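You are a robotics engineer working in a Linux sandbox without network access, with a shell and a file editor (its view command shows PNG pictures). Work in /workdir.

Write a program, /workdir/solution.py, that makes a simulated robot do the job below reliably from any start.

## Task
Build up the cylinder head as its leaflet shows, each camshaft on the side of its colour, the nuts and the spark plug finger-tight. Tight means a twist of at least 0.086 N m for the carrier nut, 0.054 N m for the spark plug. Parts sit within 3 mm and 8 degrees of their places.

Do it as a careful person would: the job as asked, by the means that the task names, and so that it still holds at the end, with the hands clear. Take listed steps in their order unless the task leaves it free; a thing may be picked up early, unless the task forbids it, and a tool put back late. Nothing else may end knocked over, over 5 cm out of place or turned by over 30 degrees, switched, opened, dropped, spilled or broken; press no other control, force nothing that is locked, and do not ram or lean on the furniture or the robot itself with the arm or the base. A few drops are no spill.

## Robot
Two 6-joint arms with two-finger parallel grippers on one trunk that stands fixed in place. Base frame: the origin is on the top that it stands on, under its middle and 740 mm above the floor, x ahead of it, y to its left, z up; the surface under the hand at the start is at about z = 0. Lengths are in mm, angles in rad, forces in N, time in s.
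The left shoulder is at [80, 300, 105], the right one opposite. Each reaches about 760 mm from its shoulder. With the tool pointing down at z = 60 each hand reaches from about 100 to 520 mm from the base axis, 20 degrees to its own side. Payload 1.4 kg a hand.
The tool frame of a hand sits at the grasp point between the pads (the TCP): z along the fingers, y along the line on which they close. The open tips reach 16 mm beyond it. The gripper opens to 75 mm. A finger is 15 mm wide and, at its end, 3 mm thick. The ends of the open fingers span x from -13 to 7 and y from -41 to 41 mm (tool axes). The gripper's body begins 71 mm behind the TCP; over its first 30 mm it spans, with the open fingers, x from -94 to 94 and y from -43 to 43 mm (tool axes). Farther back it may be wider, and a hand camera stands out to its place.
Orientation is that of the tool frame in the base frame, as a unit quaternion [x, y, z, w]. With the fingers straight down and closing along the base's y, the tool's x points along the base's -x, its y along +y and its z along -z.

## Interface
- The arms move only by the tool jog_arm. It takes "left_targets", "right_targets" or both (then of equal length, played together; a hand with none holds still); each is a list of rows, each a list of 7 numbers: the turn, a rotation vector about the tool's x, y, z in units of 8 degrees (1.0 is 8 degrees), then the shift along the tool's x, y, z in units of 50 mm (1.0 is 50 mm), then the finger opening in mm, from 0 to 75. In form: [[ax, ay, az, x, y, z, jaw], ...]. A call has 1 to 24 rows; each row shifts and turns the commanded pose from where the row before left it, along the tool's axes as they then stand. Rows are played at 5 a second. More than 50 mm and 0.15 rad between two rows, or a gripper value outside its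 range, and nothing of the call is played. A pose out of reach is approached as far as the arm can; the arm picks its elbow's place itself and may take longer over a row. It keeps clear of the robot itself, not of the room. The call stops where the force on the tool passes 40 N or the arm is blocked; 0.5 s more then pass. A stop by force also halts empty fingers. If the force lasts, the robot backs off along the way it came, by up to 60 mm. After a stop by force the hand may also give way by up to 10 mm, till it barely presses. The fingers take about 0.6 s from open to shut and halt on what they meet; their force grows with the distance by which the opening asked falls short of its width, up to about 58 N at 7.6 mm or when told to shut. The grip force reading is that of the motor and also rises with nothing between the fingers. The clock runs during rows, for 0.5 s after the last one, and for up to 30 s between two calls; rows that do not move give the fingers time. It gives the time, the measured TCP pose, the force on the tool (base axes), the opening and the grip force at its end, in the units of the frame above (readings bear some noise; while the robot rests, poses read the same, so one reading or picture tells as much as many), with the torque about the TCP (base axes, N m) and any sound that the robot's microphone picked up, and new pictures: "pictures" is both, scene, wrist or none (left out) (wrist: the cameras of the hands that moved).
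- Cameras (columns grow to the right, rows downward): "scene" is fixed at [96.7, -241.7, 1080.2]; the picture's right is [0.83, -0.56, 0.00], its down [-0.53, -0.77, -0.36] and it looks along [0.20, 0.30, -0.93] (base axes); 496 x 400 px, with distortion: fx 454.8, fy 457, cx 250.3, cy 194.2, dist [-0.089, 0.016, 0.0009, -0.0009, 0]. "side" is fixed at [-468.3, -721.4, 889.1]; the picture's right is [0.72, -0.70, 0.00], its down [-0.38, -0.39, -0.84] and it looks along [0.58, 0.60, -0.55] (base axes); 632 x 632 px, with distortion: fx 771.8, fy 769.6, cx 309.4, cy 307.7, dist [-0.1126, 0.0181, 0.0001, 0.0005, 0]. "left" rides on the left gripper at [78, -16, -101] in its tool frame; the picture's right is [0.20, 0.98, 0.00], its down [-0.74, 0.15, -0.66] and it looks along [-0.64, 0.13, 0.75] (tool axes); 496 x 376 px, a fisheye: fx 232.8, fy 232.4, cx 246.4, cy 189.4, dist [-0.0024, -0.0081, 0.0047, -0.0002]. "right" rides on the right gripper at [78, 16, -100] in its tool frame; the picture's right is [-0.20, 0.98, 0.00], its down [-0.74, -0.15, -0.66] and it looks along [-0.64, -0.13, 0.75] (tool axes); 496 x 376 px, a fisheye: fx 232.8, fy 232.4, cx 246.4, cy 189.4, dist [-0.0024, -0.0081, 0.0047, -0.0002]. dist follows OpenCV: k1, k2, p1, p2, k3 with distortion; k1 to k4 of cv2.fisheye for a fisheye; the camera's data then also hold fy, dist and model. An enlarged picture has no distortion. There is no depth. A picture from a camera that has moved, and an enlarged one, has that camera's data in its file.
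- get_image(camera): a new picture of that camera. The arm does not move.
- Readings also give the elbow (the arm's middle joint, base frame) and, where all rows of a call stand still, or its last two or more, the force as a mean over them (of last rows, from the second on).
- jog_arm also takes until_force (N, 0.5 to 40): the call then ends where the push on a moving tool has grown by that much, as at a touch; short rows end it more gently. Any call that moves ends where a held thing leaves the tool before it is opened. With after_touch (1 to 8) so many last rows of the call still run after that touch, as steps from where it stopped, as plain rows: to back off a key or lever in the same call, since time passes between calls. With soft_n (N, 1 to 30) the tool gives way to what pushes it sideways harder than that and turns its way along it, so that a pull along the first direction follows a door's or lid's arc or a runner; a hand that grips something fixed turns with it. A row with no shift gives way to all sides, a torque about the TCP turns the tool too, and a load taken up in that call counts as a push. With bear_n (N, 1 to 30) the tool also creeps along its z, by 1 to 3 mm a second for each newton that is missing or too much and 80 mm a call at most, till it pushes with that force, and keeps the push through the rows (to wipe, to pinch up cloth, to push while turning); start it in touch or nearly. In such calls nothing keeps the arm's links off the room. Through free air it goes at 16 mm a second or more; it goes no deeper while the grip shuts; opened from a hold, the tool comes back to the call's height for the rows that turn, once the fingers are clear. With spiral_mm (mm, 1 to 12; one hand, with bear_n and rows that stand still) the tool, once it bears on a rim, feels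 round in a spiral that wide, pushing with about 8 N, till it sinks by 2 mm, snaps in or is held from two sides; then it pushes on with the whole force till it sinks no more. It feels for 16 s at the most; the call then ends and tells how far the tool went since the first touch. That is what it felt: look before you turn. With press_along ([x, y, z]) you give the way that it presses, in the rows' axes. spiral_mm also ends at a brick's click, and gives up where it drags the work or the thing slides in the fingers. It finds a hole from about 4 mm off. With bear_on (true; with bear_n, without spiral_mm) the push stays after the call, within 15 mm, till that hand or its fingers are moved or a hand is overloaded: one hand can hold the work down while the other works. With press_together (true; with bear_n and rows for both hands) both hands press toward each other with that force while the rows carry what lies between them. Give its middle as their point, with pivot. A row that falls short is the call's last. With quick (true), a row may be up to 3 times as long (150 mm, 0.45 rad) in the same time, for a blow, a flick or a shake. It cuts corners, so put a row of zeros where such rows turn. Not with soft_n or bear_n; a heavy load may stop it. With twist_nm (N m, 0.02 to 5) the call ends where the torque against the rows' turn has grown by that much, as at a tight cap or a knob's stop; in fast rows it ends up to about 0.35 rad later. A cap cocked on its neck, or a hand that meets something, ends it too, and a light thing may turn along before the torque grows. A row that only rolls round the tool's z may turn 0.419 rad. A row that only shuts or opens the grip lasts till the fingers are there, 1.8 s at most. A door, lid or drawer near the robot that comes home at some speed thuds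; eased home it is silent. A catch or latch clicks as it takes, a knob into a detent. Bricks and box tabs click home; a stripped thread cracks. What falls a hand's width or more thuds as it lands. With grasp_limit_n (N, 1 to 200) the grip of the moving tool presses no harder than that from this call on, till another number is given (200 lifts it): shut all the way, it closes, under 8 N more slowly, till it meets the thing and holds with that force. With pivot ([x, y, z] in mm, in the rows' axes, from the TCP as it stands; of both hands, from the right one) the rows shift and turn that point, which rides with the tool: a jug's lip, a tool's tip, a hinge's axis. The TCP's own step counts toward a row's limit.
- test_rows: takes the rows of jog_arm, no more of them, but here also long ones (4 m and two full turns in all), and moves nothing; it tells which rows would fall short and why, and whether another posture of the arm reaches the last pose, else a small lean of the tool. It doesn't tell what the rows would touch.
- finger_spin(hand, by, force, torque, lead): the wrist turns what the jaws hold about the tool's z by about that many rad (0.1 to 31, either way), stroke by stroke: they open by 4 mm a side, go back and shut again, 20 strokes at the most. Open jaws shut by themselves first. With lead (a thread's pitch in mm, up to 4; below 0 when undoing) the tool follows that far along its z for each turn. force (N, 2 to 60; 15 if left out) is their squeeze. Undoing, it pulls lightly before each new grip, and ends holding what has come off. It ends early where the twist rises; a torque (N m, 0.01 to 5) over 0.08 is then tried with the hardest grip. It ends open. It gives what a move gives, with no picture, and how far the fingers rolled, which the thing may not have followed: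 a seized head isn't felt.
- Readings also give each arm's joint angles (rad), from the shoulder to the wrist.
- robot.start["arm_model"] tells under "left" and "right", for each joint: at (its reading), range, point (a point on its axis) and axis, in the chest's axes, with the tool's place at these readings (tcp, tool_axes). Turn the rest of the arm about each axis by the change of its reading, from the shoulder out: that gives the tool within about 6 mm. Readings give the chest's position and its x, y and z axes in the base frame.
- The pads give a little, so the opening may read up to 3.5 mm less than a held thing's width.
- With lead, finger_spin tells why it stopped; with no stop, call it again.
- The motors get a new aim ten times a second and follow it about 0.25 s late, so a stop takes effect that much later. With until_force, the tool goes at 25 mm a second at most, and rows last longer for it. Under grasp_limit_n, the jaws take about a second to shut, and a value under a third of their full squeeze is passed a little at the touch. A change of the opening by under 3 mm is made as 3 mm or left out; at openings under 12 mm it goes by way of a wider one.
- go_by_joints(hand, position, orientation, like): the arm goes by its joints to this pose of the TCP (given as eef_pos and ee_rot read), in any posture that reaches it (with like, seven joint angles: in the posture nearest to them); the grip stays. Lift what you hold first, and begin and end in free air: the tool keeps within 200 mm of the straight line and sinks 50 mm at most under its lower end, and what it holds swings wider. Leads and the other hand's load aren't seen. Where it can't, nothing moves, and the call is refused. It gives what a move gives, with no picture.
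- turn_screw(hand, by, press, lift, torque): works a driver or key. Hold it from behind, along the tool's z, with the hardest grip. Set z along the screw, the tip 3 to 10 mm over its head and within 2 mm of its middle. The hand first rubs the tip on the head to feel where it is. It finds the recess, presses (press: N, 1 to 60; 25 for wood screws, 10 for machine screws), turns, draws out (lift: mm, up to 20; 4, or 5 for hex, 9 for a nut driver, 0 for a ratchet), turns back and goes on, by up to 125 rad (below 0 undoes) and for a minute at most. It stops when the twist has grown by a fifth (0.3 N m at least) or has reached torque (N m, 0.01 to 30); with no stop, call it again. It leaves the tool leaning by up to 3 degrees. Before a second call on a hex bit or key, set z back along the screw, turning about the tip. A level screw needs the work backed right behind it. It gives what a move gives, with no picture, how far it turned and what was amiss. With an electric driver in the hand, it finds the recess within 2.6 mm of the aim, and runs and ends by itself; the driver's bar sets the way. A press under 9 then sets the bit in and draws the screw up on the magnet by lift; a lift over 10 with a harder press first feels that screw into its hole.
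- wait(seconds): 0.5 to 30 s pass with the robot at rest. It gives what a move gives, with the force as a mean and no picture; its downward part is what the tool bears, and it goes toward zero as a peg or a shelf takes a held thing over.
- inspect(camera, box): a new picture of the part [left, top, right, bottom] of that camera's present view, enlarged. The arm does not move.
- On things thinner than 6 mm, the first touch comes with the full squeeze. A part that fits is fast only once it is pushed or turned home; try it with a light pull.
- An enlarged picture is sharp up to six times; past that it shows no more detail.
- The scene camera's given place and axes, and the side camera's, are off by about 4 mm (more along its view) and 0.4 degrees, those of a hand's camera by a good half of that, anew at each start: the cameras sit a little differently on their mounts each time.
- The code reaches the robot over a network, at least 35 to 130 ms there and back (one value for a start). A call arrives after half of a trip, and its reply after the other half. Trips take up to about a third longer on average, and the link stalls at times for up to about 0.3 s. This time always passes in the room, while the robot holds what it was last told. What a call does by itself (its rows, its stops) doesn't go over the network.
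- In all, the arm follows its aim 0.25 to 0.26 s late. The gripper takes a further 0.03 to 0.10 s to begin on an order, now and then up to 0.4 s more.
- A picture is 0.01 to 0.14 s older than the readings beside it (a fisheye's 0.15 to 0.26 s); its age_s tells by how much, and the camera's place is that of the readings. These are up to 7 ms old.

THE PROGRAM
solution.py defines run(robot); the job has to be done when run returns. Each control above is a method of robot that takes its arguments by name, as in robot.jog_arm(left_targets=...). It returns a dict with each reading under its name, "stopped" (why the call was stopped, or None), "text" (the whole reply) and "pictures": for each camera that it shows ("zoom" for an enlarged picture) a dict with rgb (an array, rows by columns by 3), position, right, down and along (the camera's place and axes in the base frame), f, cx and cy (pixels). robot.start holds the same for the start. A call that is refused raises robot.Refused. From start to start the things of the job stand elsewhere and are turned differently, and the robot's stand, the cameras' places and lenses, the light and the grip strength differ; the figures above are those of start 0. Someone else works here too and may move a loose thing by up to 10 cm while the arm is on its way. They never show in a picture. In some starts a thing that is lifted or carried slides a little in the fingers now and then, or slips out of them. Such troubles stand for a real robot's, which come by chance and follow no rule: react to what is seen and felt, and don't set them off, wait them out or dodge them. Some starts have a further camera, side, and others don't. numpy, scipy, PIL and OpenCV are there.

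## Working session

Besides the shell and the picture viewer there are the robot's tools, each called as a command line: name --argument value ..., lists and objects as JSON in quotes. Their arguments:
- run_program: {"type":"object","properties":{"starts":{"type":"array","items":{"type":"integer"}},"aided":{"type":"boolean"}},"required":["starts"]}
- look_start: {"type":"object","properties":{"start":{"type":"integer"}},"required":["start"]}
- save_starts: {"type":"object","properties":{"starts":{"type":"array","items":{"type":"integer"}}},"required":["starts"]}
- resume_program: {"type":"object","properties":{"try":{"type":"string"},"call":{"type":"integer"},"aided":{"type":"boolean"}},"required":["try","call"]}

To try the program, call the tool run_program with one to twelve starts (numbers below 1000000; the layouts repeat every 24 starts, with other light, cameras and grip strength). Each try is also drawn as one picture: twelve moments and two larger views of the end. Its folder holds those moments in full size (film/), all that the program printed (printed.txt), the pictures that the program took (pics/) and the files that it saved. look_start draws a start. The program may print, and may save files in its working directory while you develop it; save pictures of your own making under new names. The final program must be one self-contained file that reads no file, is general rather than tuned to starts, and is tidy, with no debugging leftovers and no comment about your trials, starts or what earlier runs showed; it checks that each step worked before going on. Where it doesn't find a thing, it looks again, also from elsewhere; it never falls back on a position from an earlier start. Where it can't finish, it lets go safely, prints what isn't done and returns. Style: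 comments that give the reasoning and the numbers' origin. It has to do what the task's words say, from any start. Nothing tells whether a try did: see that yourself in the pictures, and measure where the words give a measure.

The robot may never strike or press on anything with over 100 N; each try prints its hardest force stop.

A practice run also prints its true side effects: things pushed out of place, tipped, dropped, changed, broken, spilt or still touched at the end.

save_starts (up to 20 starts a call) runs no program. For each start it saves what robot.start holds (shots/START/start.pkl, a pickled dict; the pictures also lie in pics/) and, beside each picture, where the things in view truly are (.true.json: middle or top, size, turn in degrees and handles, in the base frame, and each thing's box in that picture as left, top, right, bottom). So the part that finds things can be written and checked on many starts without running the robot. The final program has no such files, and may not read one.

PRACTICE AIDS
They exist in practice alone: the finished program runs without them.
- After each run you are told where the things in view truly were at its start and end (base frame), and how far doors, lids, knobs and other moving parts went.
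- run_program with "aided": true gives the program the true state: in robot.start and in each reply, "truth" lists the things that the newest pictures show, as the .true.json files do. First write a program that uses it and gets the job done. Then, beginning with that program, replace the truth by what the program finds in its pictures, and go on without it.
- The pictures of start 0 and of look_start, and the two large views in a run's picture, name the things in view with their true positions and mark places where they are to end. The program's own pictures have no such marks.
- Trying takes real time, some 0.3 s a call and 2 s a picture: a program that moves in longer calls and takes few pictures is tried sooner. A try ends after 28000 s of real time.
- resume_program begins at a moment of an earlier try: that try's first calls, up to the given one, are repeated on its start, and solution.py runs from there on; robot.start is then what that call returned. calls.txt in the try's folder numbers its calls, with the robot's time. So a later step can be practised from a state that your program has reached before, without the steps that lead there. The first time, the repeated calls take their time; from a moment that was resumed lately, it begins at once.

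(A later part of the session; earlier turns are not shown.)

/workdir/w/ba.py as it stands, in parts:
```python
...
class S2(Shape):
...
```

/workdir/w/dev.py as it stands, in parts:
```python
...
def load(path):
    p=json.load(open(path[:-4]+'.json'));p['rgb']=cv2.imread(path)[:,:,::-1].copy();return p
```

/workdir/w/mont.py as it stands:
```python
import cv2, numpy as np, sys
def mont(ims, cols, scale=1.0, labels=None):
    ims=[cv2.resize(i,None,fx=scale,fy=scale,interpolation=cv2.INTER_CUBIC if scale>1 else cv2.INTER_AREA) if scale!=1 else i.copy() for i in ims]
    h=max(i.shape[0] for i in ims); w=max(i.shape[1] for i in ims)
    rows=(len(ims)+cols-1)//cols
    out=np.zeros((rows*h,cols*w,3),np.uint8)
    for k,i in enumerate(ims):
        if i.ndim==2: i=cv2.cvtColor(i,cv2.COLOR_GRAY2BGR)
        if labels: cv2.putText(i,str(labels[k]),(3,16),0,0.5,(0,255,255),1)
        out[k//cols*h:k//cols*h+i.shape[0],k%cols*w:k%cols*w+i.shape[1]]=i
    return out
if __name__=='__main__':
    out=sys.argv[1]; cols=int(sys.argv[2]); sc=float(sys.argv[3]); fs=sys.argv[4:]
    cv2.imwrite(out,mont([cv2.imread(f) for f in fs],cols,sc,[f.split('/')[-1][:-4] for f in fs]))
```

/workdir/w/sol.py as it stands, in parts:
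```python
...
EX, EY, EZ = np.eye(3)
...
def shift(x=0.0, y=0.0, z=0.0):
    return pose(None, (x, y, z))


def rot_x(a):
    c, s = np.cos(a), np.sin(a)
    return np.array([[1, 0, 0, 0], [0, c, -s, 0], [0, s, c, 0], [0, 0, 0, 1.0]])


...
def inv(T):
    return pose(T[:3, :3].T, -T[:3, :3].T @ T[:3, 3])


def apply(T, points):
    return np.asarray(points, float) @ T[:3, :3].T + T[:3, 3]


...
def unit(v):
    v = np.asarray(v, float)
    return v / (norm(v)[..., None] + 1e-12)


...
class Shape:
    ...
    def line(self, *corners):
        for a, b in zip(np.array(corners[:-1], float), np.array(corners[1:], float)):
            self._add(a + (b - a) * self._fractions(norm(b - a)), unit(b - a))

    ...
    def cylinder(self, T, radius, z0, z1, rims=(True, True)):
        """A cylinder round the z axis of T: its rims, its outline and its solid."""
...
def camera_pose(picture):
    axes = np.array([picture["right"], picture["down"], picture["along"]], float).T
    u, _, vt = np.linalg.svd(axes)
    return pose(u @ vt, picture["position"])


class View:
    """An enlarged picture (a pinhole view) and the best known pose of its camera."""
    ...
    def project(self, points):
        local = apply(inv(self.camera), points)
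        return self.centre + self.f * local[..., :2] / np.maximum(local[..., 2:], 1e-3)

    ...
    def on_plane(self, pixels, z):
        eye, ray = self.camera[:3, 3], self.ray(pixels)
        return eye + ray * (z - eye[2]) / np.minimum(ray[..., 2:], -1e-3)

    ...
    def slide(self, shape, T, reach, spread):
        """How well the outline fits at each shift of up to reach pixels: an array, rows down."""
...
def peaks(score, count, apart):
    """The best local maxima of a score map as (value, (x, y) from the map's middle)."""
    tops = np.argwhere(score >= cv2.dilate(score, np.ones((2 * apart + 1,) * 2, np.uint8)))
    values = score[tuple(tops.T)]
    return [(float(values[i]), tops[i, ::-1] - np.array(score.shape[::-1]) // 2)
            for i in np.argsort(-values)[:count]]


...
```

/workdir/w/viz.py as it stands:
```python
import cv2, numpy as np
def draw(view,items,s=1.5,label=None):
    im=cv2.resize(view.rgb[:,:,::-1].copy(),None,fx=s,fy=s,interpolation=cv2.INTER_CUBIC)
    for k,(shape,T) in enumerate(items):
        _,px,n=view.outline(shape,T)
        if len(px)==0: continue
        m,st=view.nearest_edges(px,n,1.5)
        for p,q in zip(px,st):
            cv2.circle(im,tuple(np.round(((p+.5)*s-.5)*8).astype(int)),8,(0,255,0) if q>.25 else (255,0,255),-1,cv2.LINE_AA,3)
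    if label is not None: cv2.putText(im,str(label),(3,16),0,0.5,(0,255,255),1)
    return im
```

View /workdir/start0/pics/000_scene.png

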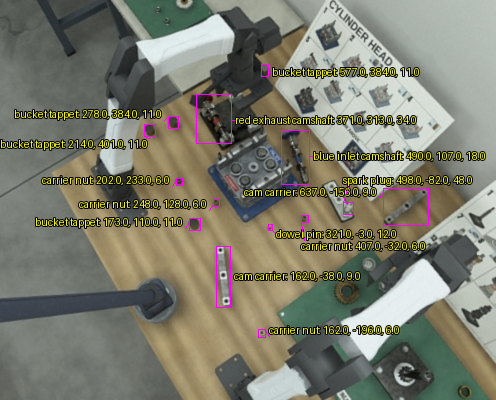

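View /workdir/start0/pics/000_side.png

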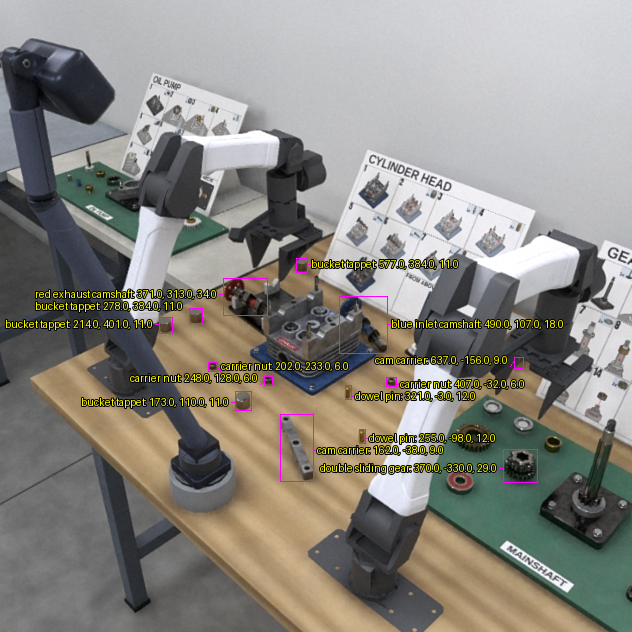

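```bash
cd /workdir/w; python3 -c "
import pickle,cv2,numpy as np
from mont import mont
d=pickle.load(open('../runs/008_start9/parts.pkl','rb'))
for k,v in d.items(): print(k,len(v),[ (p[0]['rgb'].shape[:2], round(p[0]['f'])) for p in v if p[0]])
ims=[p[0]['rgb'][:,:,::-1] for k in ('cam','camb','camz') for p in d[k] if p[0]]
cv2.imwrite('m.png',mont(ims,4,0.8))
ims=[p[0]['rgb'][:,:,::-1] for k in ('tappet','carrier','dowel','nut','plug','plugz') for p in d[k] if p[0]]
cv2.imwrite('m2.png',mont(ims,6,0.55))
"; cat ../solution.py | head -60; cat ../shots/9/pics/000_scene.true.json | head -c 3500
```

```text
cam 4 [((496, 496), 393), ((496, 496), 391), ((496, 496), 414), ((496, 496), 412)]
camb 1 [((496, 496), 418)]
camz 4 [((496, 496), 905), ((496, 496), 907), ((496, 496), 916), ((496, 496), 818)]
tappet 2 [((496, 496), 1243), ((496, 496), 1272)]
carrier 3 [((496, 496), 415), ((496, 496), 410), ((496, 496), 401)]
dowel 2 [((496, 496), 1610), ((496, 496), 1395)]
nut 3 [((496, 496), 1418), ((496, 496), 1384), ((496, 496), 1455)]
plug 1 [((496, 496), 647)]
plugz 1 [((496, 496), 1336)]
fingersleft 4 [((496, 496), 417), ((496, 496), 418), ((496, 496), 418), ((496, 496), 418)]
handleft 4 [((394, 496), 1628), ((632, 632), 2705), ((394, 496), 1642), ((632, 632), 2706)]
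fingersright 4 [((496, 496), 423), ((496, 496), 423), ((496, 496), 423), ((496, 496), 423)]
handright 4 [((394, 496), 1612), ((632, 632), 2092), ((394, 496), 1612), ((632, 632), 2092)]
import sys; sys.path.insert(0,'/workdir/w')
from dev import *
def gbj(robot,A,T):
    r=robot.go_by_joints(hand=A.h,position=list(map(float,T[:3,3])),orientation=list(map(float,Ro.from_matrix(T[:3,:3]).as_quat())));A.cmd=T;return A.play([T])
def run(robot):
    L=Arm(robot,'left');R=Arm(robot,'right');out={}
    # right camera looks level along +y at the left hand
    T=down([230,-120,215],0.9,1.0);print(ik(T,'right'));gbj(robot,R,T);TR=read(R.last,'right');print(TR@[78,16,-100,1],TR[:3,:3]@[-.64,-.13,.75])
    L.jmove(down([260,200,150],-.5,0.2))
    for yaw,j in((0,30),(0,0),(-.7,30),(-1.7,30),(-2.6,30),(.9,30)):
        L.jaw=j;L.jmove(down([220,30,130],yaw,0));L.play([L.cmd]*3);T=read(L.last,'left')
        out.setdefault('side',[]).append((look(robot,'right',T@[-15,0,-40,1]@np.eye(4)[:,:3],95,TR),T,L.last['left_finger_gap']))
        out.setdefault('side',[]).append((look(robot,'right',T[:3,3],35,TR),T,L.last['left_finger_gap']))
    gbj(robot,R,down([300,-300,130],0,0))
    for pitch in(-.3,0,.3,.5):
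        L.jaw=10;L.jmove(down([200,10,70],-1.1,pitch));L.line(down([200,10,30],-1.1,pitch))
        r=L.line(down([200,10,-15],-1.1,pitch),step=3,until_force=12);print(pitch,r['stopped'],r['left_eef_pos'],r['left_ft_force'],r['left_moment'],ik(read(r,'left'),'left'));print(r['text'][:200])
        r=robot.wait(seconds=1);print(r['left_eef_pos'],r['left_mean force'],r['left_moment'])
        r=robot.jog_arm(left_targets=[[0,0,0,0,0,-.8,10]]*1+[[0,0,0,0,0,0,10]]*2);print('up',r['left_eef_pos'],r['left_mean force'],r['left_moment'])
        gbj(robot,L,down([200,10,70],-1.1,pitch))
    pickle.dump(out,open('parts.pkl','wb'))
{"time_s": 0.0, "things": [{"name": "blue inlet camshaft", "centre": [452.0, 285.0, 34.0], "size": [144.0, 51.0, 51.0], "yaw": -90.0, "tilt": 0, "foot_top_z": [9.0, 60.0], "box": [138, 133, 195, 158]}, {"name": "red exhaust camshaft", "centre": [368.0, 285.0, 34.0], "size": [144.0, 51.0, 51.0], "yaw": -90.0, "tilt": 0, "foot_top_z": [9.0, 60.0], "box": [123, 164, 184, 188]}, {"name": "bucket tappet", "centre": [313.0, 243.0, 11.0], "size": [26.0, 26.0, 22.0], "yaw": -104.0, "tilt": 0, "foot_top_z": [0.0, 22.0], "box": [159, 199, 171, 213]}, {"name": "bucket tappet", "centre": [536.0, 183.0, 11.0], "size": [26.0, 26.0, 22.0], "yaw": 98.0, "tilt": 0, "foot_top_z": [0.0, 22.0], "box": [210, 126, 221, 139]}, {"name": "bucket tappet", "centre": [128.0, 242.0, 11.0], "size": [26.0, 26.0, 22.0], "yaw": 97.0, "tilt": 0, "foot_top_z": [0.0, 22.0], "box": [133, 275, 147, 289]}, {"name": "bucket tappet", "centre": [515.0, 336.0, 11.0], "size": [26.0, 26.0, 22.0], "yaw": 86.0, "tilt": 0, "foot_top_z": [0.0, 22.0]}, {"name": "dowel pin", "centre": [236.0, 129.0, 12.0], "size": [10.0, 10.0, 24.0], "yaw": -93.0, "tilt": 0, "foot_top_z": [0.0, 24.0], "box": [199, 245,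 205, 252]}, {"name": "cam carrier", "centre": [318.0, -116.0, 9.0], "size": [18.0, 139.0, 18.0], "yaw": 133.0, "tilt": 0, "foot_top_z": [0.0, 18.0], "box": [296, 213, 335, 268]}, {"name": "dowel pin", "centre": [515.0, 24.0, 12.0], "size": [10.0, 10.0, 24.0], "yaw": 154.0, "tilt": 0, "foot_top_z": [0.0, 24.0], "box": [273, 149, 277, 157]}, {"name": "cam carrier", "centre": [267.0, 226.0, 9.0], "size": [18.0, 139.0, 18.0], "yaw": 176.0, "tilt": 0, "foot_top_z": [0.0, 18.0], "box": [137, 213, 196, 240]}, {"name": "carrier nut", "centre": [269.0, -24.0, 6.0], "size": [16.0, 16.0, 11.0], "yaw": 0.0, "tilt": 0, "foot_top_z": [0.0, 11.0], "box": [268, 248, 275, 255]}, {"name": "carrier nut", "centre": [522.0, -8.0, 6.0], "size": [16.0, 16.0, 11.0], "yaw": 1.0, "tilt": 0, "foot_top_z": [0.0, 11.0], "box": [285, 151, 291, 158]}, {"name": "carrier nut", "centre": [157.0, 78.0, 6.0], "size": [16.0, 16.0, 11.0], "yaw": 109.0, "tilt": 0, "foot_top_z": [0.0, 11.0], "box": [211, 285, 218, 293]}, {"name": "carrier nut", "centre": [547.0, -192.0, 6.0], "size": [16.0, 16.0, 11.0], "yaw": 139.0, "tilt": 0, "foot_top_z": [0.0, 11.0], "box": [359, 158, 366, 166]}, {"name": "spark plug", "centre": [426.0, -123.0, 48.0], "size": [18.0, 16.0, 73.0], "yaw": -101.0, "tilt": 0, "foot_top_z": [11.0, 84.0], "box": [325, 184, 334, 199]}, {"name": "large golden gear", "centre": [377.0, -285.0, 19.0], "size": [59.0, 57.0, 14.0], "yaw": -90.0, "tilt": 0, "foot_top_z": [12.0, 26.0], "box": [380, 218, 407, 245]}]}
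```

View /workdir/w/m.png

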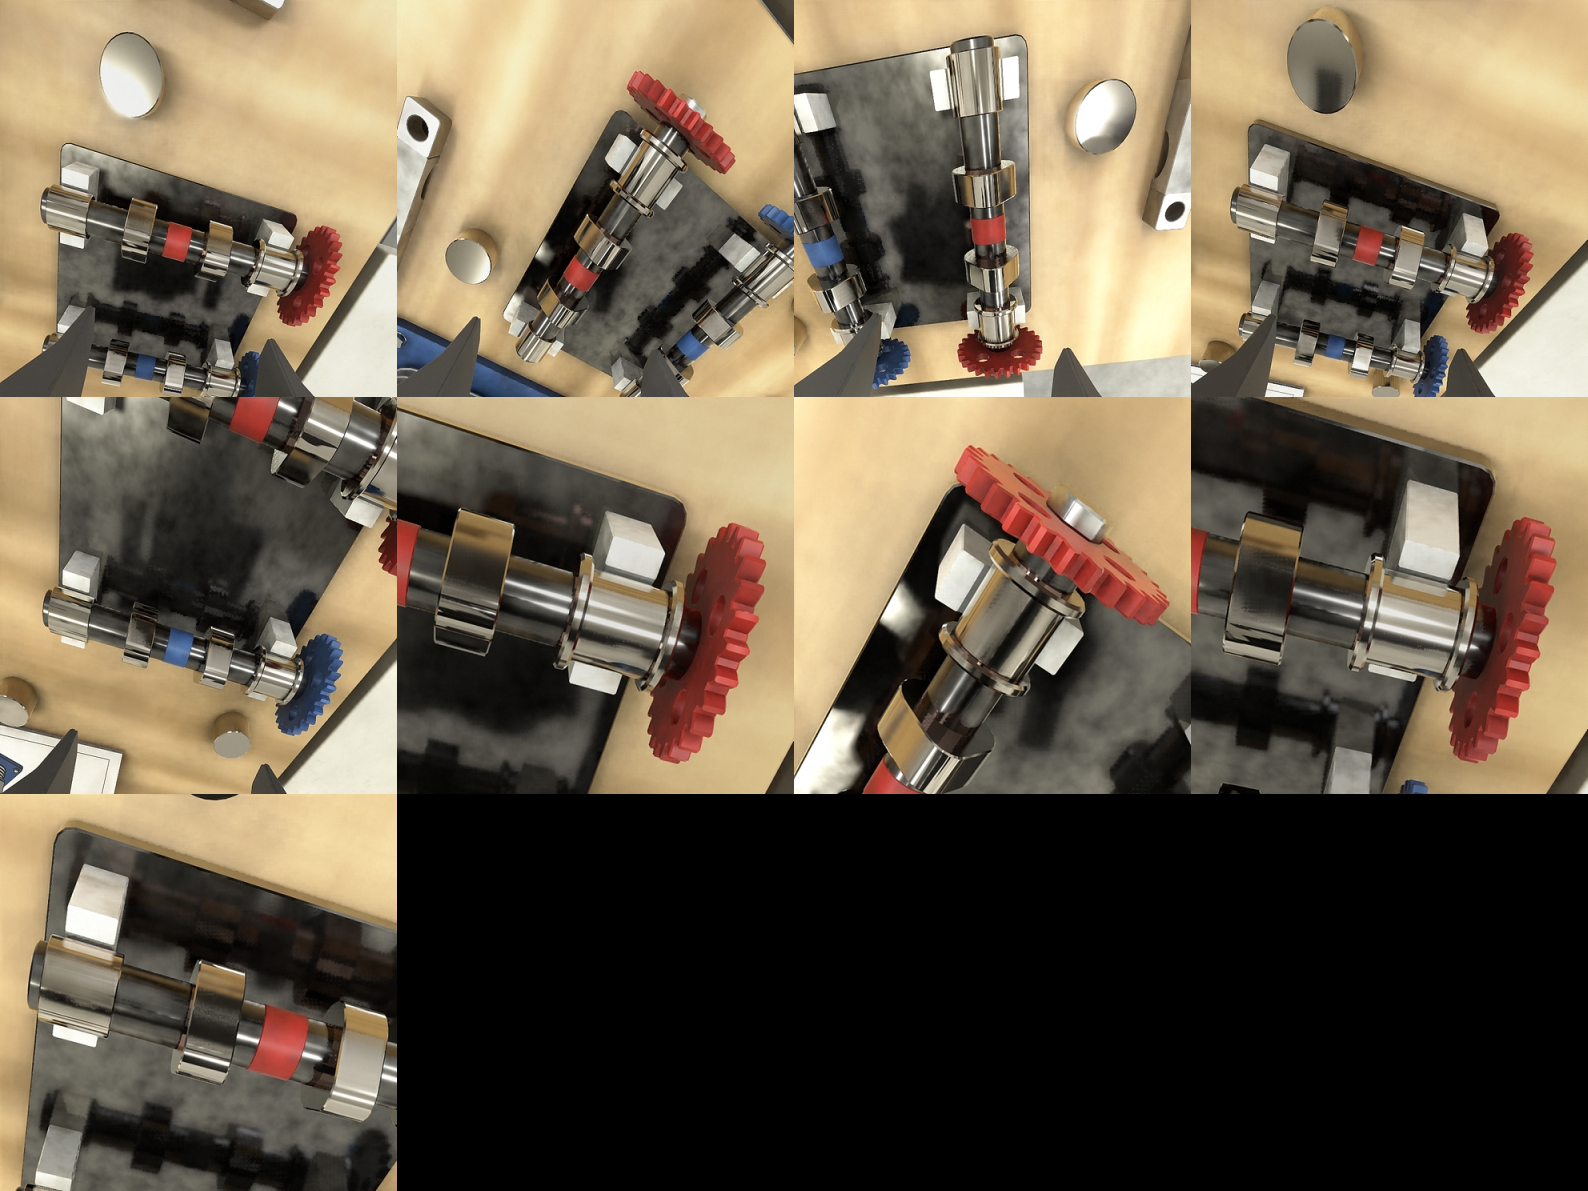

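View /workdir/w/m2.png

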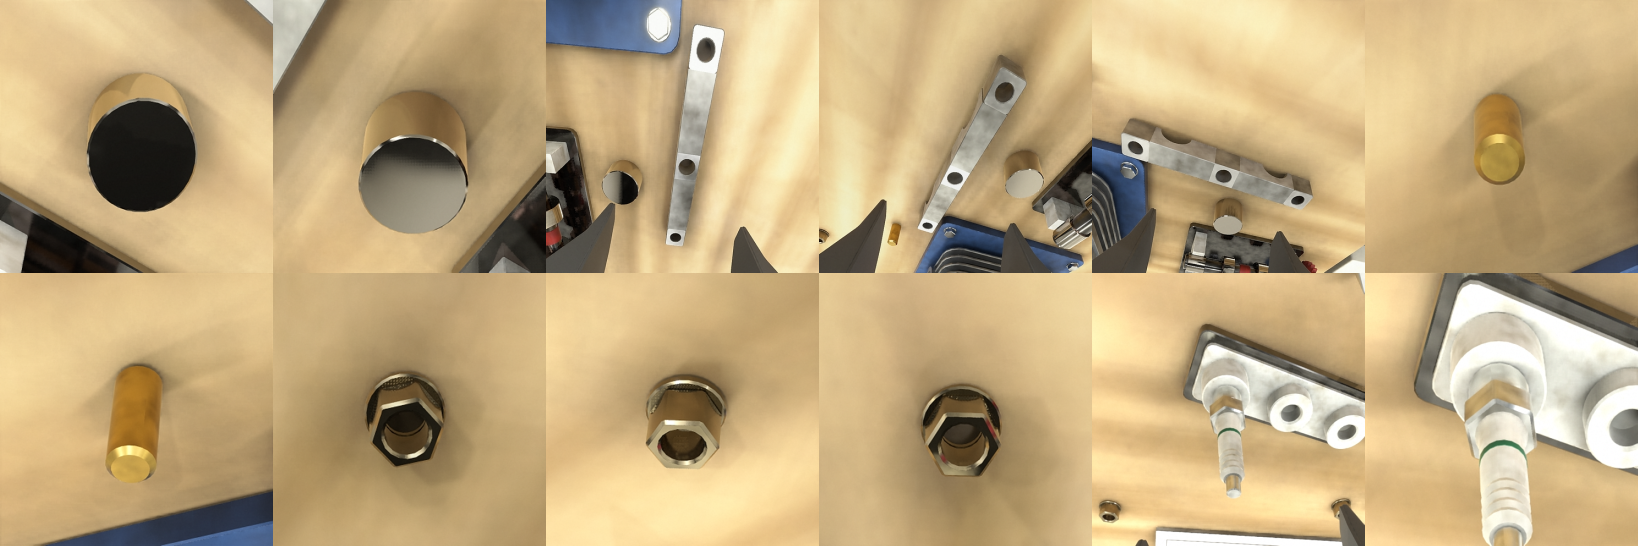

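```bash
cd /workdir/w; python3 cal2.py; python3 -c "
import pickle,cv2,numpy as np
from mont import mont
d=pickle.load(open('../runs/008_start9/parts.pkl','rb'))
ims=[p[0]['rgb'][:,:,::-1] for k in ('fingersleft','fingersright') for p in d[k] if p[0]]
print([p[2] for p in d['fingersleft']])
e=pickle.load(open('../runs/009_start9/parts.pkl','rb'))
ims+=[p[0]['rgb'][:,:,::-1] for p in e['side'] if p[0]]
cv2.imwrite('m.png',mont(ims,5,0.66))
print({k:v for k,v in d['cam'][0][0].items() if k!='rgb'})
"; ls ../runs/008_start9; cat ../runs/008_start9/solution.py 2>/dev/null | head -60
```

```text
[[ 0.    7.24  5.4   0.49 -0.01  0.02]
 [ 0.    4.14  5.49  0.52 -0.19  0.06]
 [ 0.    8.44  5.07  0.29 -0.02  0.  ]
 [ 0.    8.97  5.23  0.4   0.25 -0.06]
 [ 0.    8.5   5.5   0.74 -0.07  0.07]
 [ 0.    6.63  5.41  0.5  -0.18  0.05]
 [ 0.    5.66  5.51  0.54 -0.28  0.06]
 [ 0.    6.86  5.45  0.68 -0.1   0.06]]
9 offsets rms [0.86 0.54 0.53 0.11 0.15 0.19]
   head [ 5.3  -2.46  1.25] -0.0218876387096775 mount [-0.16  1.25  0.84] [-0.17  0.01 -0.03] 
   off [ -3.09   5.14  -5.1    6.79 -16.93 -63.23] flex [0. 0. 0. 0. 0. 0.] back [0. 0. 0. 0. 0. 0.] gain [0. 0. 0. 0. 0. 0.]
9 +flex rms [0.84 0.49 0.49 0.1  0.14 0.18]
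   head [ 4.02 -2.5   1.16] -0.0041515301109291075 mount [-0.21  0.11  1.89] [-0.08  0.06  0.02] 
   off [ -5.12  -7.11 -27.86   8.88 -17.51 -65.73] flex [ 0.    0.96  4.29  4.37 10.91 11.08] back [0. 0. 0. 0. 0. 0.] gain [0. 0. 0. 0. 0. 0.]
9 +backlash rms [0.4  0.26 0.3  0.06 0.07 0.07]
   head [ 4.61 -3.44  0.9 ] 0.005646189373057706 mount [-0.06  0.54  1.58] [-0.11  0.06  0.02] 
   off [ -6.6   -2.14 -28.85   7.73 -18.05 -67.54] flex [0.   0.85 4.15 1.62 8.87 6.12] back [4.68 0.98 0.7  0.56 2.37 1.47] gain [0. 0. 0. 0. 0. 0.]
9 +gain rms [0.41 0.23 0.3  0.06 0.07 0.07]
   head [ 4.77 -3.44  0.62] 0.00406560810194999 mount [-0.06  0.75  1.44] [-0.13  0.06  0.01] 
   off [ -7.28  -7.04 -19.16   7.18 -17.99 -67.34] flex [-0.    1.87  3.09  1.1   6.35  2.58] back [4.62 0.97 0.7  0.56 2.34 1.51] gain [-1.56 -9.61 -1.49 -1.07 -2.33 -0.13]
3 offsets rms [0.83 0.54 0.66 0.12 0.13 0.18]
   head [ 5.94 -1.41 -0.39] -0.04594440645576379 mount [-1.2   3.42 -0.48] [0.16 0.03 0.02] 
   off [ -5.49   6.46   0.85  -9.92 -33.3  -55.  ] flex [0. 0. 0. 0. 0. 0.] back [0. 0. 0. 0. 0. 0.] gain [0. 0. 0. 0. 0. 0.]
3 +flex rms [0.81 0.5  0.62 0.11 0.13 0.17]
   head [ 4.88 -1.43 -0.17] -0.03143025433898255 mount [-1.26  2.62  0.29] [0.21 0.06 0.05] 
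   off [ -7.2   -3.74 -27.25  -6.37 -33.9  -57.11] flex [-0.    0.85  5.14  1.14  5.5  11.12] back [0. 0. 0. 0. 0. 0.] gain [0. 0. 0. 0. 0. 0.]
3 +backlash rms [0.43 0.34 0.46 0.08 0.09 0.08]
   head [ 3.9  -1.55 -0.01] -0.01602269957410963 mount [-1.18  2.71  0.27] [0.18 0.06 0.06] 
   off [ -9.42  -7.98 -20.98  -4.86 -34.58 -59.39] flex [-0.    1.08  4.52 -2.46  3.24 10.89] back [4.59 1.02 1.21 1.05 1.46 1.42] gain [0. 0. 0. 0. 0. 0.]
3 +gain rms [0.43 0.3  0.44 0.07 0.08 0.09]
   head [ 4.77 -1.84 -0.02] -0.020539829931055163 mount [-1.16  2.92  0.15] [0.17 0.06 0.06] 
   off [-11.65  -7.79 -14.18   7.26 -34.44 -58.67] flex [ 0.    1.78  2.67 -5.63  2.15 16.5 ] back [4.62 1.04 1.29 0.96 1.47 1.58] gain [-5.01 -7.54 -0.13 -8.82 -3.18  0.5 ]
[74.9, 40.2, 12.1, 0.0]
{'position': array([316.9, 271.1, 200.5]), 'right': array([-0.2017,  0.9794, -0.0111]), 'down': array([0.7582, 0.1633, 0.6312]), 'along': array([ 0.62  ,  0.1188, -0.7756]), 'f': 393.4, 'cx': 226.9, 'cy': 464.0, 'age_s': 0.223}
calls.txt
film
film.png
parts.pkl
pics
printed.txt
solution.py
import sys; sys.path.insert(0,'/workdir/w')
from dev import *
def gbj(robot,A,T):
    r=robot.go_by_joints(hand=A.h,position=list(map(float,T[:3,3])),orientation=list(map(float,Ro.from_matrix(T[:3,:3]).as_quat())));A.cmd=T;return A.play([T])
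def run(robot):
    L=Arm(robot,'left');R=Arm(robot,'right');out={}
    def shot(name,A,P,rad,yaw,pitch,back,up=0):
        T=down(P,yaw,pitch);T[:3,3]+=T[:3,:3]@[-back*.35,0,-back]+[0,0,up]
        if not ok(ik(T,A.h),.03): print(name,'no',ik(T,A.h));return
        hi=A.cmd.copy();hi[2,3]=max(hi[2,3],130)
        if ok(ik(hi,A.h),.01): A.line(hi)
        hi=T.copy();hi[2,3]=max(hi[2,3],130)
        if ok(ik(hi,A.h),.01): A.jmove(hi)
        A.jmove(T);A.play([T]);out.setdefault(name,[]).append((look(robot,A.h,P,rad,read(A.last,A.h)),read(A.last,A.h),A.last[A.h+'_finger_gap']))
    for y,p in((0,0),(-1.3,.0),(1.2,0),(0,.3)): shot('cam',L,[368,285,34],80,y,p,70)
    shot('camb',L,[452,285,34],80,0,.2,70)
    for y,p in((0,0),(-1.3,.0),(0,.3)): shot('camz',L,[368,325,34],40,y,p,70)
    shot('camz',L,[368,255,34],45,0,.2,70)
    for y,p in((.3,0),(-1.3,.2)): shot('tappet',L,[313,243,11],30,y,p,70)
    for y,p in((1.4,0),(-1.5,.3),(0,.3)): shot('carrier',L,[267,226,9],80,y,p,60)
    for y,p in((-.7,0),(-.7,.4)): shot('dowel',L,[236,129,12],25,y,p,50)
    for y,p in((-1.2,0),(-1.,.4),(-2,0)): shot('nut',L,[157,78,6],25,y,p,45)
    for y,p in((.4,0),(.4,.4),(1.5,0)): 
        shot('plug',R,[426,-123,48],55,y,p,75)
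    shot('plugz',R,[426,-123,35],28,.4,.3,85)
    gbj(robot,L,down([250,100,110],-.8,0));gbj(robot,R,down([330,-200,130],1.4,0.0))
    for A in(L,R):
        for j in(75,40,12,0):
            A.jaw=j;A.play([A.cmd]*4);T=read(A.last,A.h)
            out.setdefault('fingers'+A.h,[]).append((look(robot,A.h,T[:3,3]-T[:3,2]*15,62,T),T,A.last[A.h+'_finger_gap']))
            if j in(75,0):
                for c in('scene','side'): out.setdefault('hand'+A.h,[]).append((look(robot,c,T[:3,3]-T[:3,2]*55,110),T,A.last[A.h+'_finger_gap']))
    pickle.dump(out,open('parts.pkl','wb'))
```

View /workdir/w/m.png

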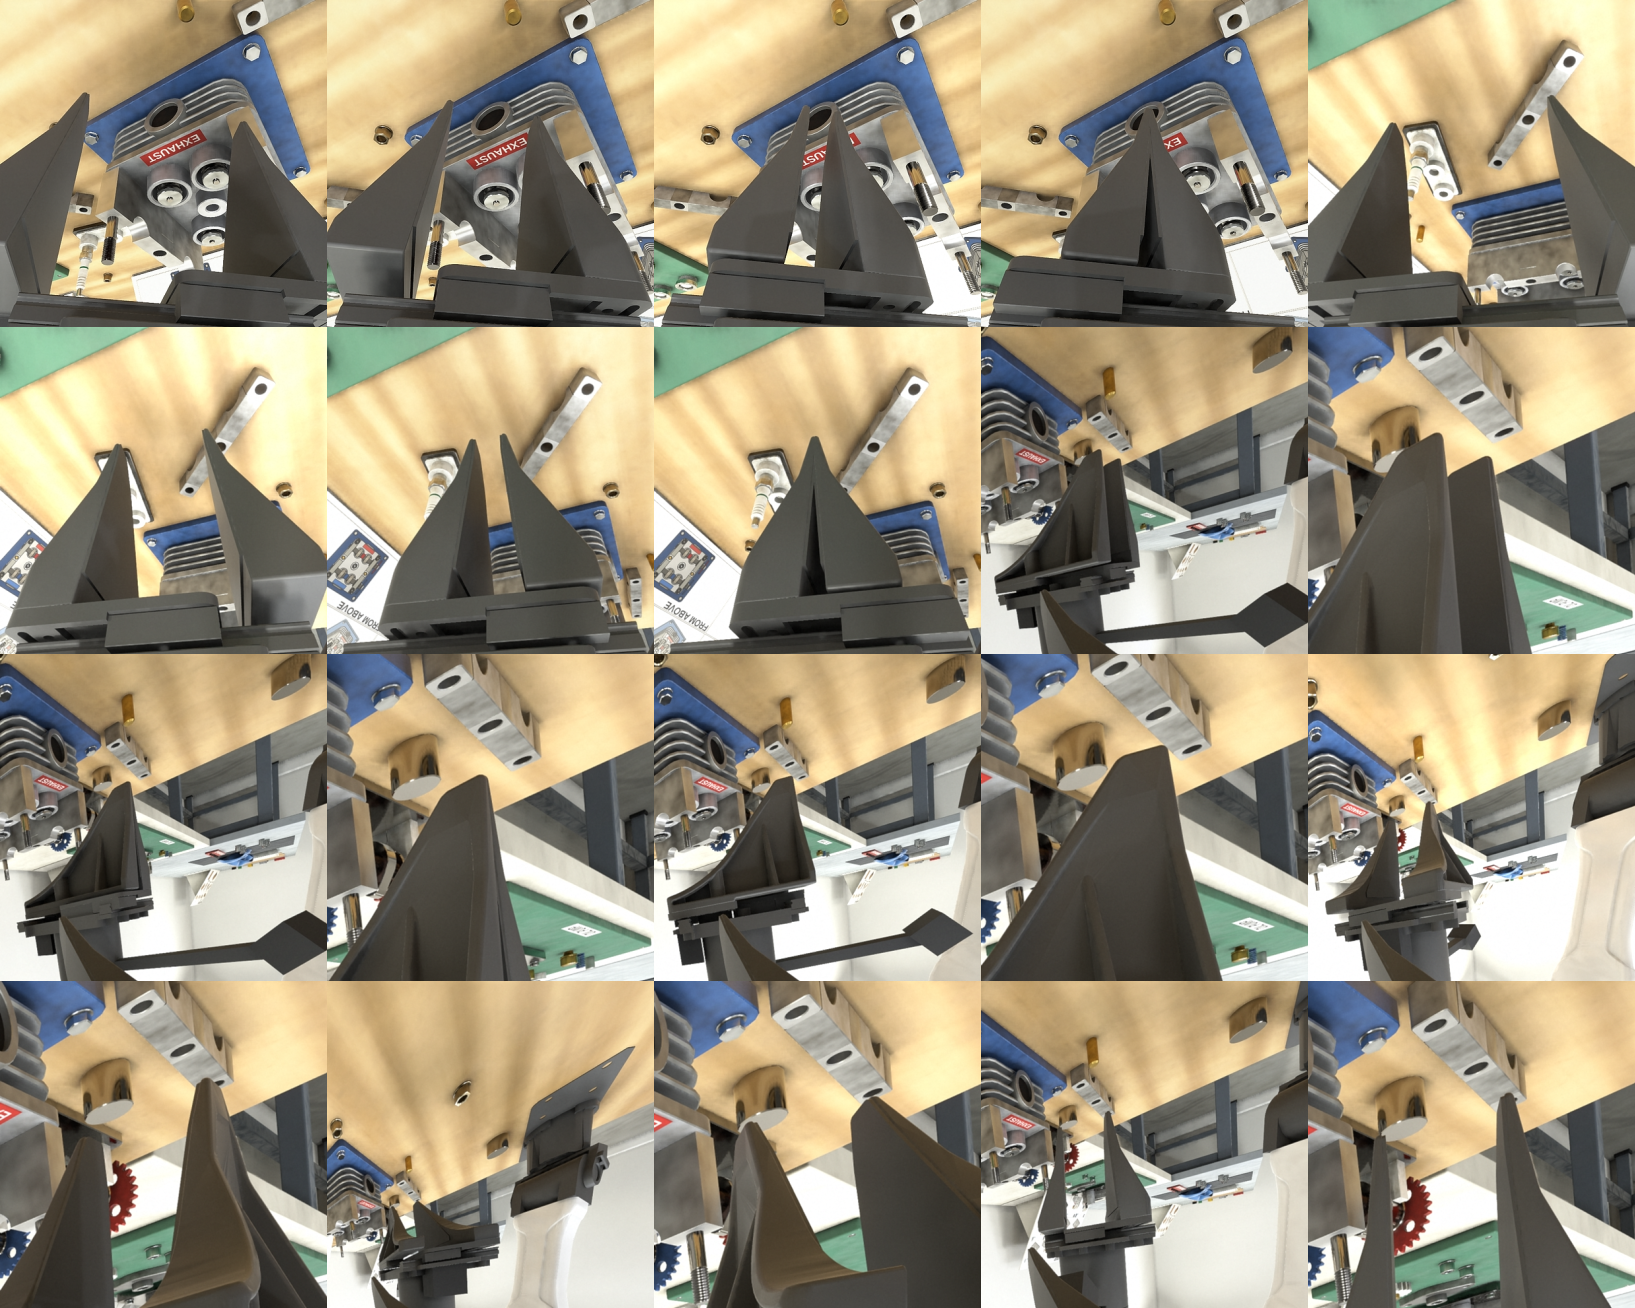

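```bash
cd /workdir/w; cat > fing.py <<'E'
from sol import *
import pickle,dev
from mont import mont
np.set_printoptions(precision=2,suppress=True,linewidth=170)
d=pickle.load(open('../runs/008_start9/parts.pkl','rb'));e=pickle.load(open('../runs/009_start9/parts.pkl','rb'))
OFF=np.array([-3.09,5.14,-5.1,6.79,-16.93,-63.23])/1000
def true(T,h='left'): return dev.fk(dev.ik(T,h)+OFF*(1 if h=='left' else 0),h)
if __name__=='__main__':
    ims=[]
    for i in (2,3,10,11):
        p,T,g=e['side'][i];v=View(p,inv(true(T))@camera_pose(p));print(v.camera[:3,3],v.camera[:3,2],g)
        # rectify onto tool plane y=0 (or x=0)
        S=6 if i%2==0 else 14
        n=800
        a,b=np.meshgrid((np.arange(n)-n*.6)/S,(np.arange(n)-n*(.7 if i%2==0 else .6))/S)
        P=np.stack([a,0*a,b],-1) if i<4 else np.stack([0*a,a+n*.1/S,b],-1)
        px=v.project(P).astype(np.float32);im=cv2.remap((np.sqrt(v.rgb[:,:,::-1]/255.)*255).astype(np.uint8),px,None,cv2.INTER_CUBIC)
        A=P[...,0] if i<4 else P[...,1]
        for t in range(-100,100,10):
            c=np.argmin(abs(A[0]-t));r=np.argmin(abs(b[:,0]-t))
            if 0<c<n-1: cv2.line(im,(c,0),(c,n),(0,255,0),1);cv2.putText(im,str(t),(c,12),0,.4,(255,0,0))
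            if 0<r<n-1: cv2.line(im,(0,r),(n,r),(0,255,0),1);cv2.putText(im,str(t),(0,r),0,.4,(255,0,0))
        ims.append(im)
    cv2.imwrite('m.png',mont(ims,2))
E
python3 fing.py
```

```text
[  93.32 -237.75  -76.13] [-0.77  0.63 -0.12] 0.0
[  93.32 -237.75  -76.13] [-0.77  0.63 -0.12] 0.0
[252.25 -13.54 -82.5 ] [-0.91 -0.41 -0.11] 30.0
[252.25 -13.54 -82.5 ] [-0.91 -0.41 -0.11] 30.0
```

View /workdir/w/m.png

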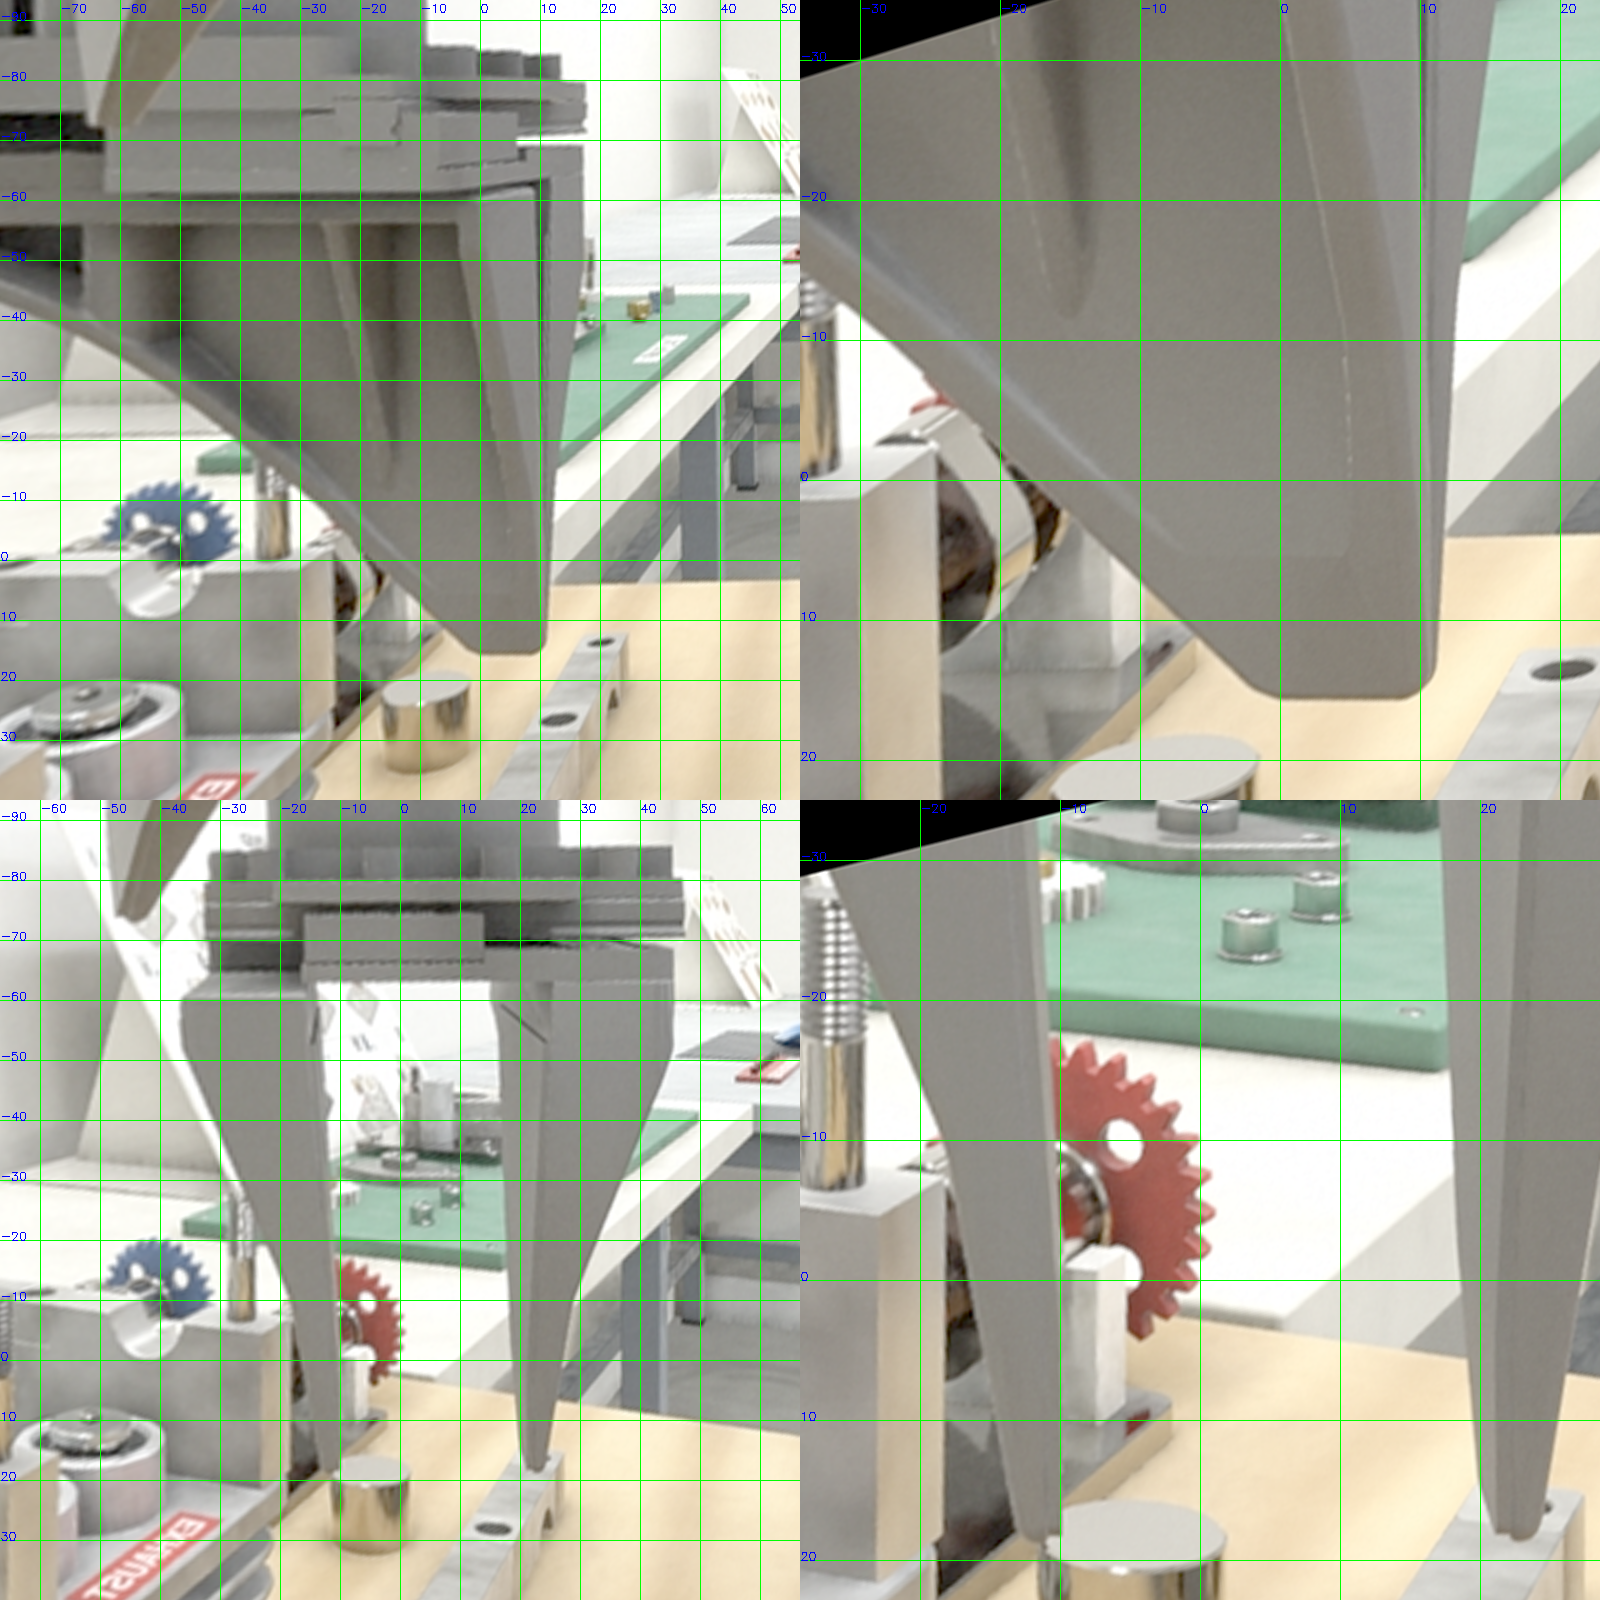

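```bash
cd /workdir/w; cat > camfit.py <<'E'
from ba import *
from fing import d,true,mont,pickle,dev
from viz import draw
def views(keys,h='left'): return [View(p,true(T,h)@inv(T)@camera_pose(p)) for k in keys for p,T,g in d[k] if p]
I=np.eye(4)
def build(P):
    s=S2(2.0,'cam');s.cylinder(I,P['rb'],P['b0'],P['b1'])
    s.cylinder(I,P['rj'],P['j0'],P['j1']);s.cylinder(I,P['rj'],P['c1'],P['c2'],(0,0))
    s.cylinder(I,P['rc'],P['c0'],P['c1']);s.cylinder(I,P['rc'],P['c2'],P['c3'])
    s.cylinder(I,P['rs'],P['j1'],P['l0'],(1,0));s.cylinder(I,P['rs'],P['l3'],P['c0'],(0,1));s.cylinder(I,P['rs'],P['e0'],P['j0'],(1,0))
    s.cylinder(I,P['rl'],P['l0'],P['l1']);s.cylinder(I,P['rl'],P['l2'],P['l3'])
    s.cylinder(I,P['rp'],P['p0'],P['p1'])
    s.cylinder(I,P['rt'],P['p1'],P['t1'],(0,1))
    return s
P=dict(rb=8,b0=-5,b1=5,rj=10,j0=-61,j1=-43,c0=40.5,c1=43,c2=61,c3=63.5,rc=13,rs=7.5,e0=-64,rl=12,l0=-24,l1=-14,l2=14,l3=24,rp=24,p0=68,p1=73,rt=6,t1=80)
if __name__=='__main__':
    V=views(['cam','camz']);T0=shift(368,277,34)@rot_x(-np.pi/2)
    Ts=[]
    for v in V:
        T=T0;sc=v.slide(build(P),T,30,2);_,xy=peaks(sc,1,3)[0];c=T[:3,3];px=v.project(c)+xy
        T=T.copy();T[:3,3]=v.on_plane(px,34);Ts.append(T)
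    cv2.imwrite('m.png',mont([draw(v,[(build(P),T)],1) for v,T in zip(V,Ts)],4,.9))
    for T in Ts: print(T[:3,3])
E
python3 camfit.py
```

```text
[366.68 275.81  34.  ]
[368.12 277.6   34.  ]
[368.25 275.49  34.  ]
[366.84 276.25  34.  ]
[365.97 278.29  34.  ]
[368.37 281.23  34.  ]
[366.24 277.3   34.  ]
[366.32 275.44  34.  ]
```

View /workdir/w/m.png

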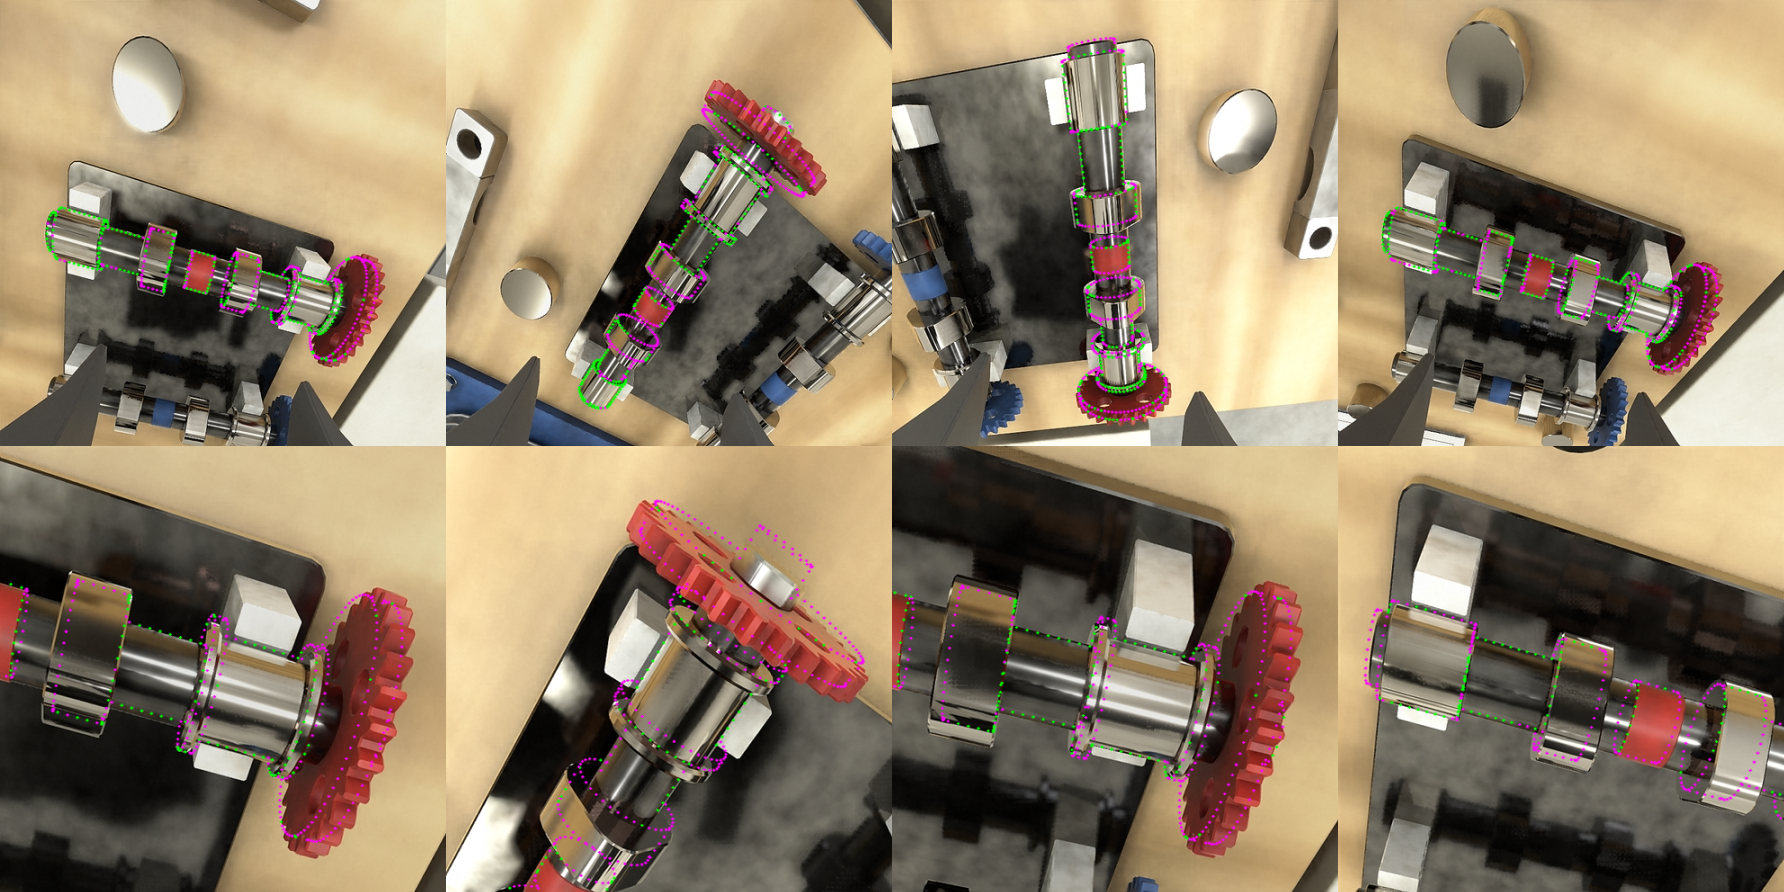

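```bash
cd /workdir/w; cat > rect.py <<'E'
import numpy as np,cv2
from sol import *
def rect(v,T,z0,z1,r,S=10,step=5):
    eye=apply(inv(T),v.camera[:3,3]);o=unit(eye*[1,1,0]);a=np.cross(EZ,o)
    z,x=np.meshgrid(z0+np.arange(int((z1-z0)*S))/S,-r+np.arange(int(2*r*S))/S)
    P=apply(T,z[...,None]*EZ+x[...,None]*a);im=cv2.remap(v.rgb[:,:,::-1].copy(),v.project(P).astype(np.float32),None,cv2.INTER_CUBIC)
    for t in range(-100,100,step):
        c=int((t-z0)*S);cv2.line(im,(c,0),(c,12),(0,255,0),1);cv2.putText(im,str(t),(c,22),0,.4,(0,255,0))
        for u in range(-100,100,step): cv2.circle(im,(c,int((u+r)*S)),1,(0,255,0),-1)
    return im
E
cat > t.py <<'E'
from camfit import *
from rect import rect
V=views(['cam','camz']);T0=shift(366.5,276.3,34)@rot_x(-np.pi/2)
cv2.imwrite('m.png',mont([rect(V[i],T0,-70,85,28) for i in (0,4,7)],1))
E
python3 t.py
```

```text
(no output)
```

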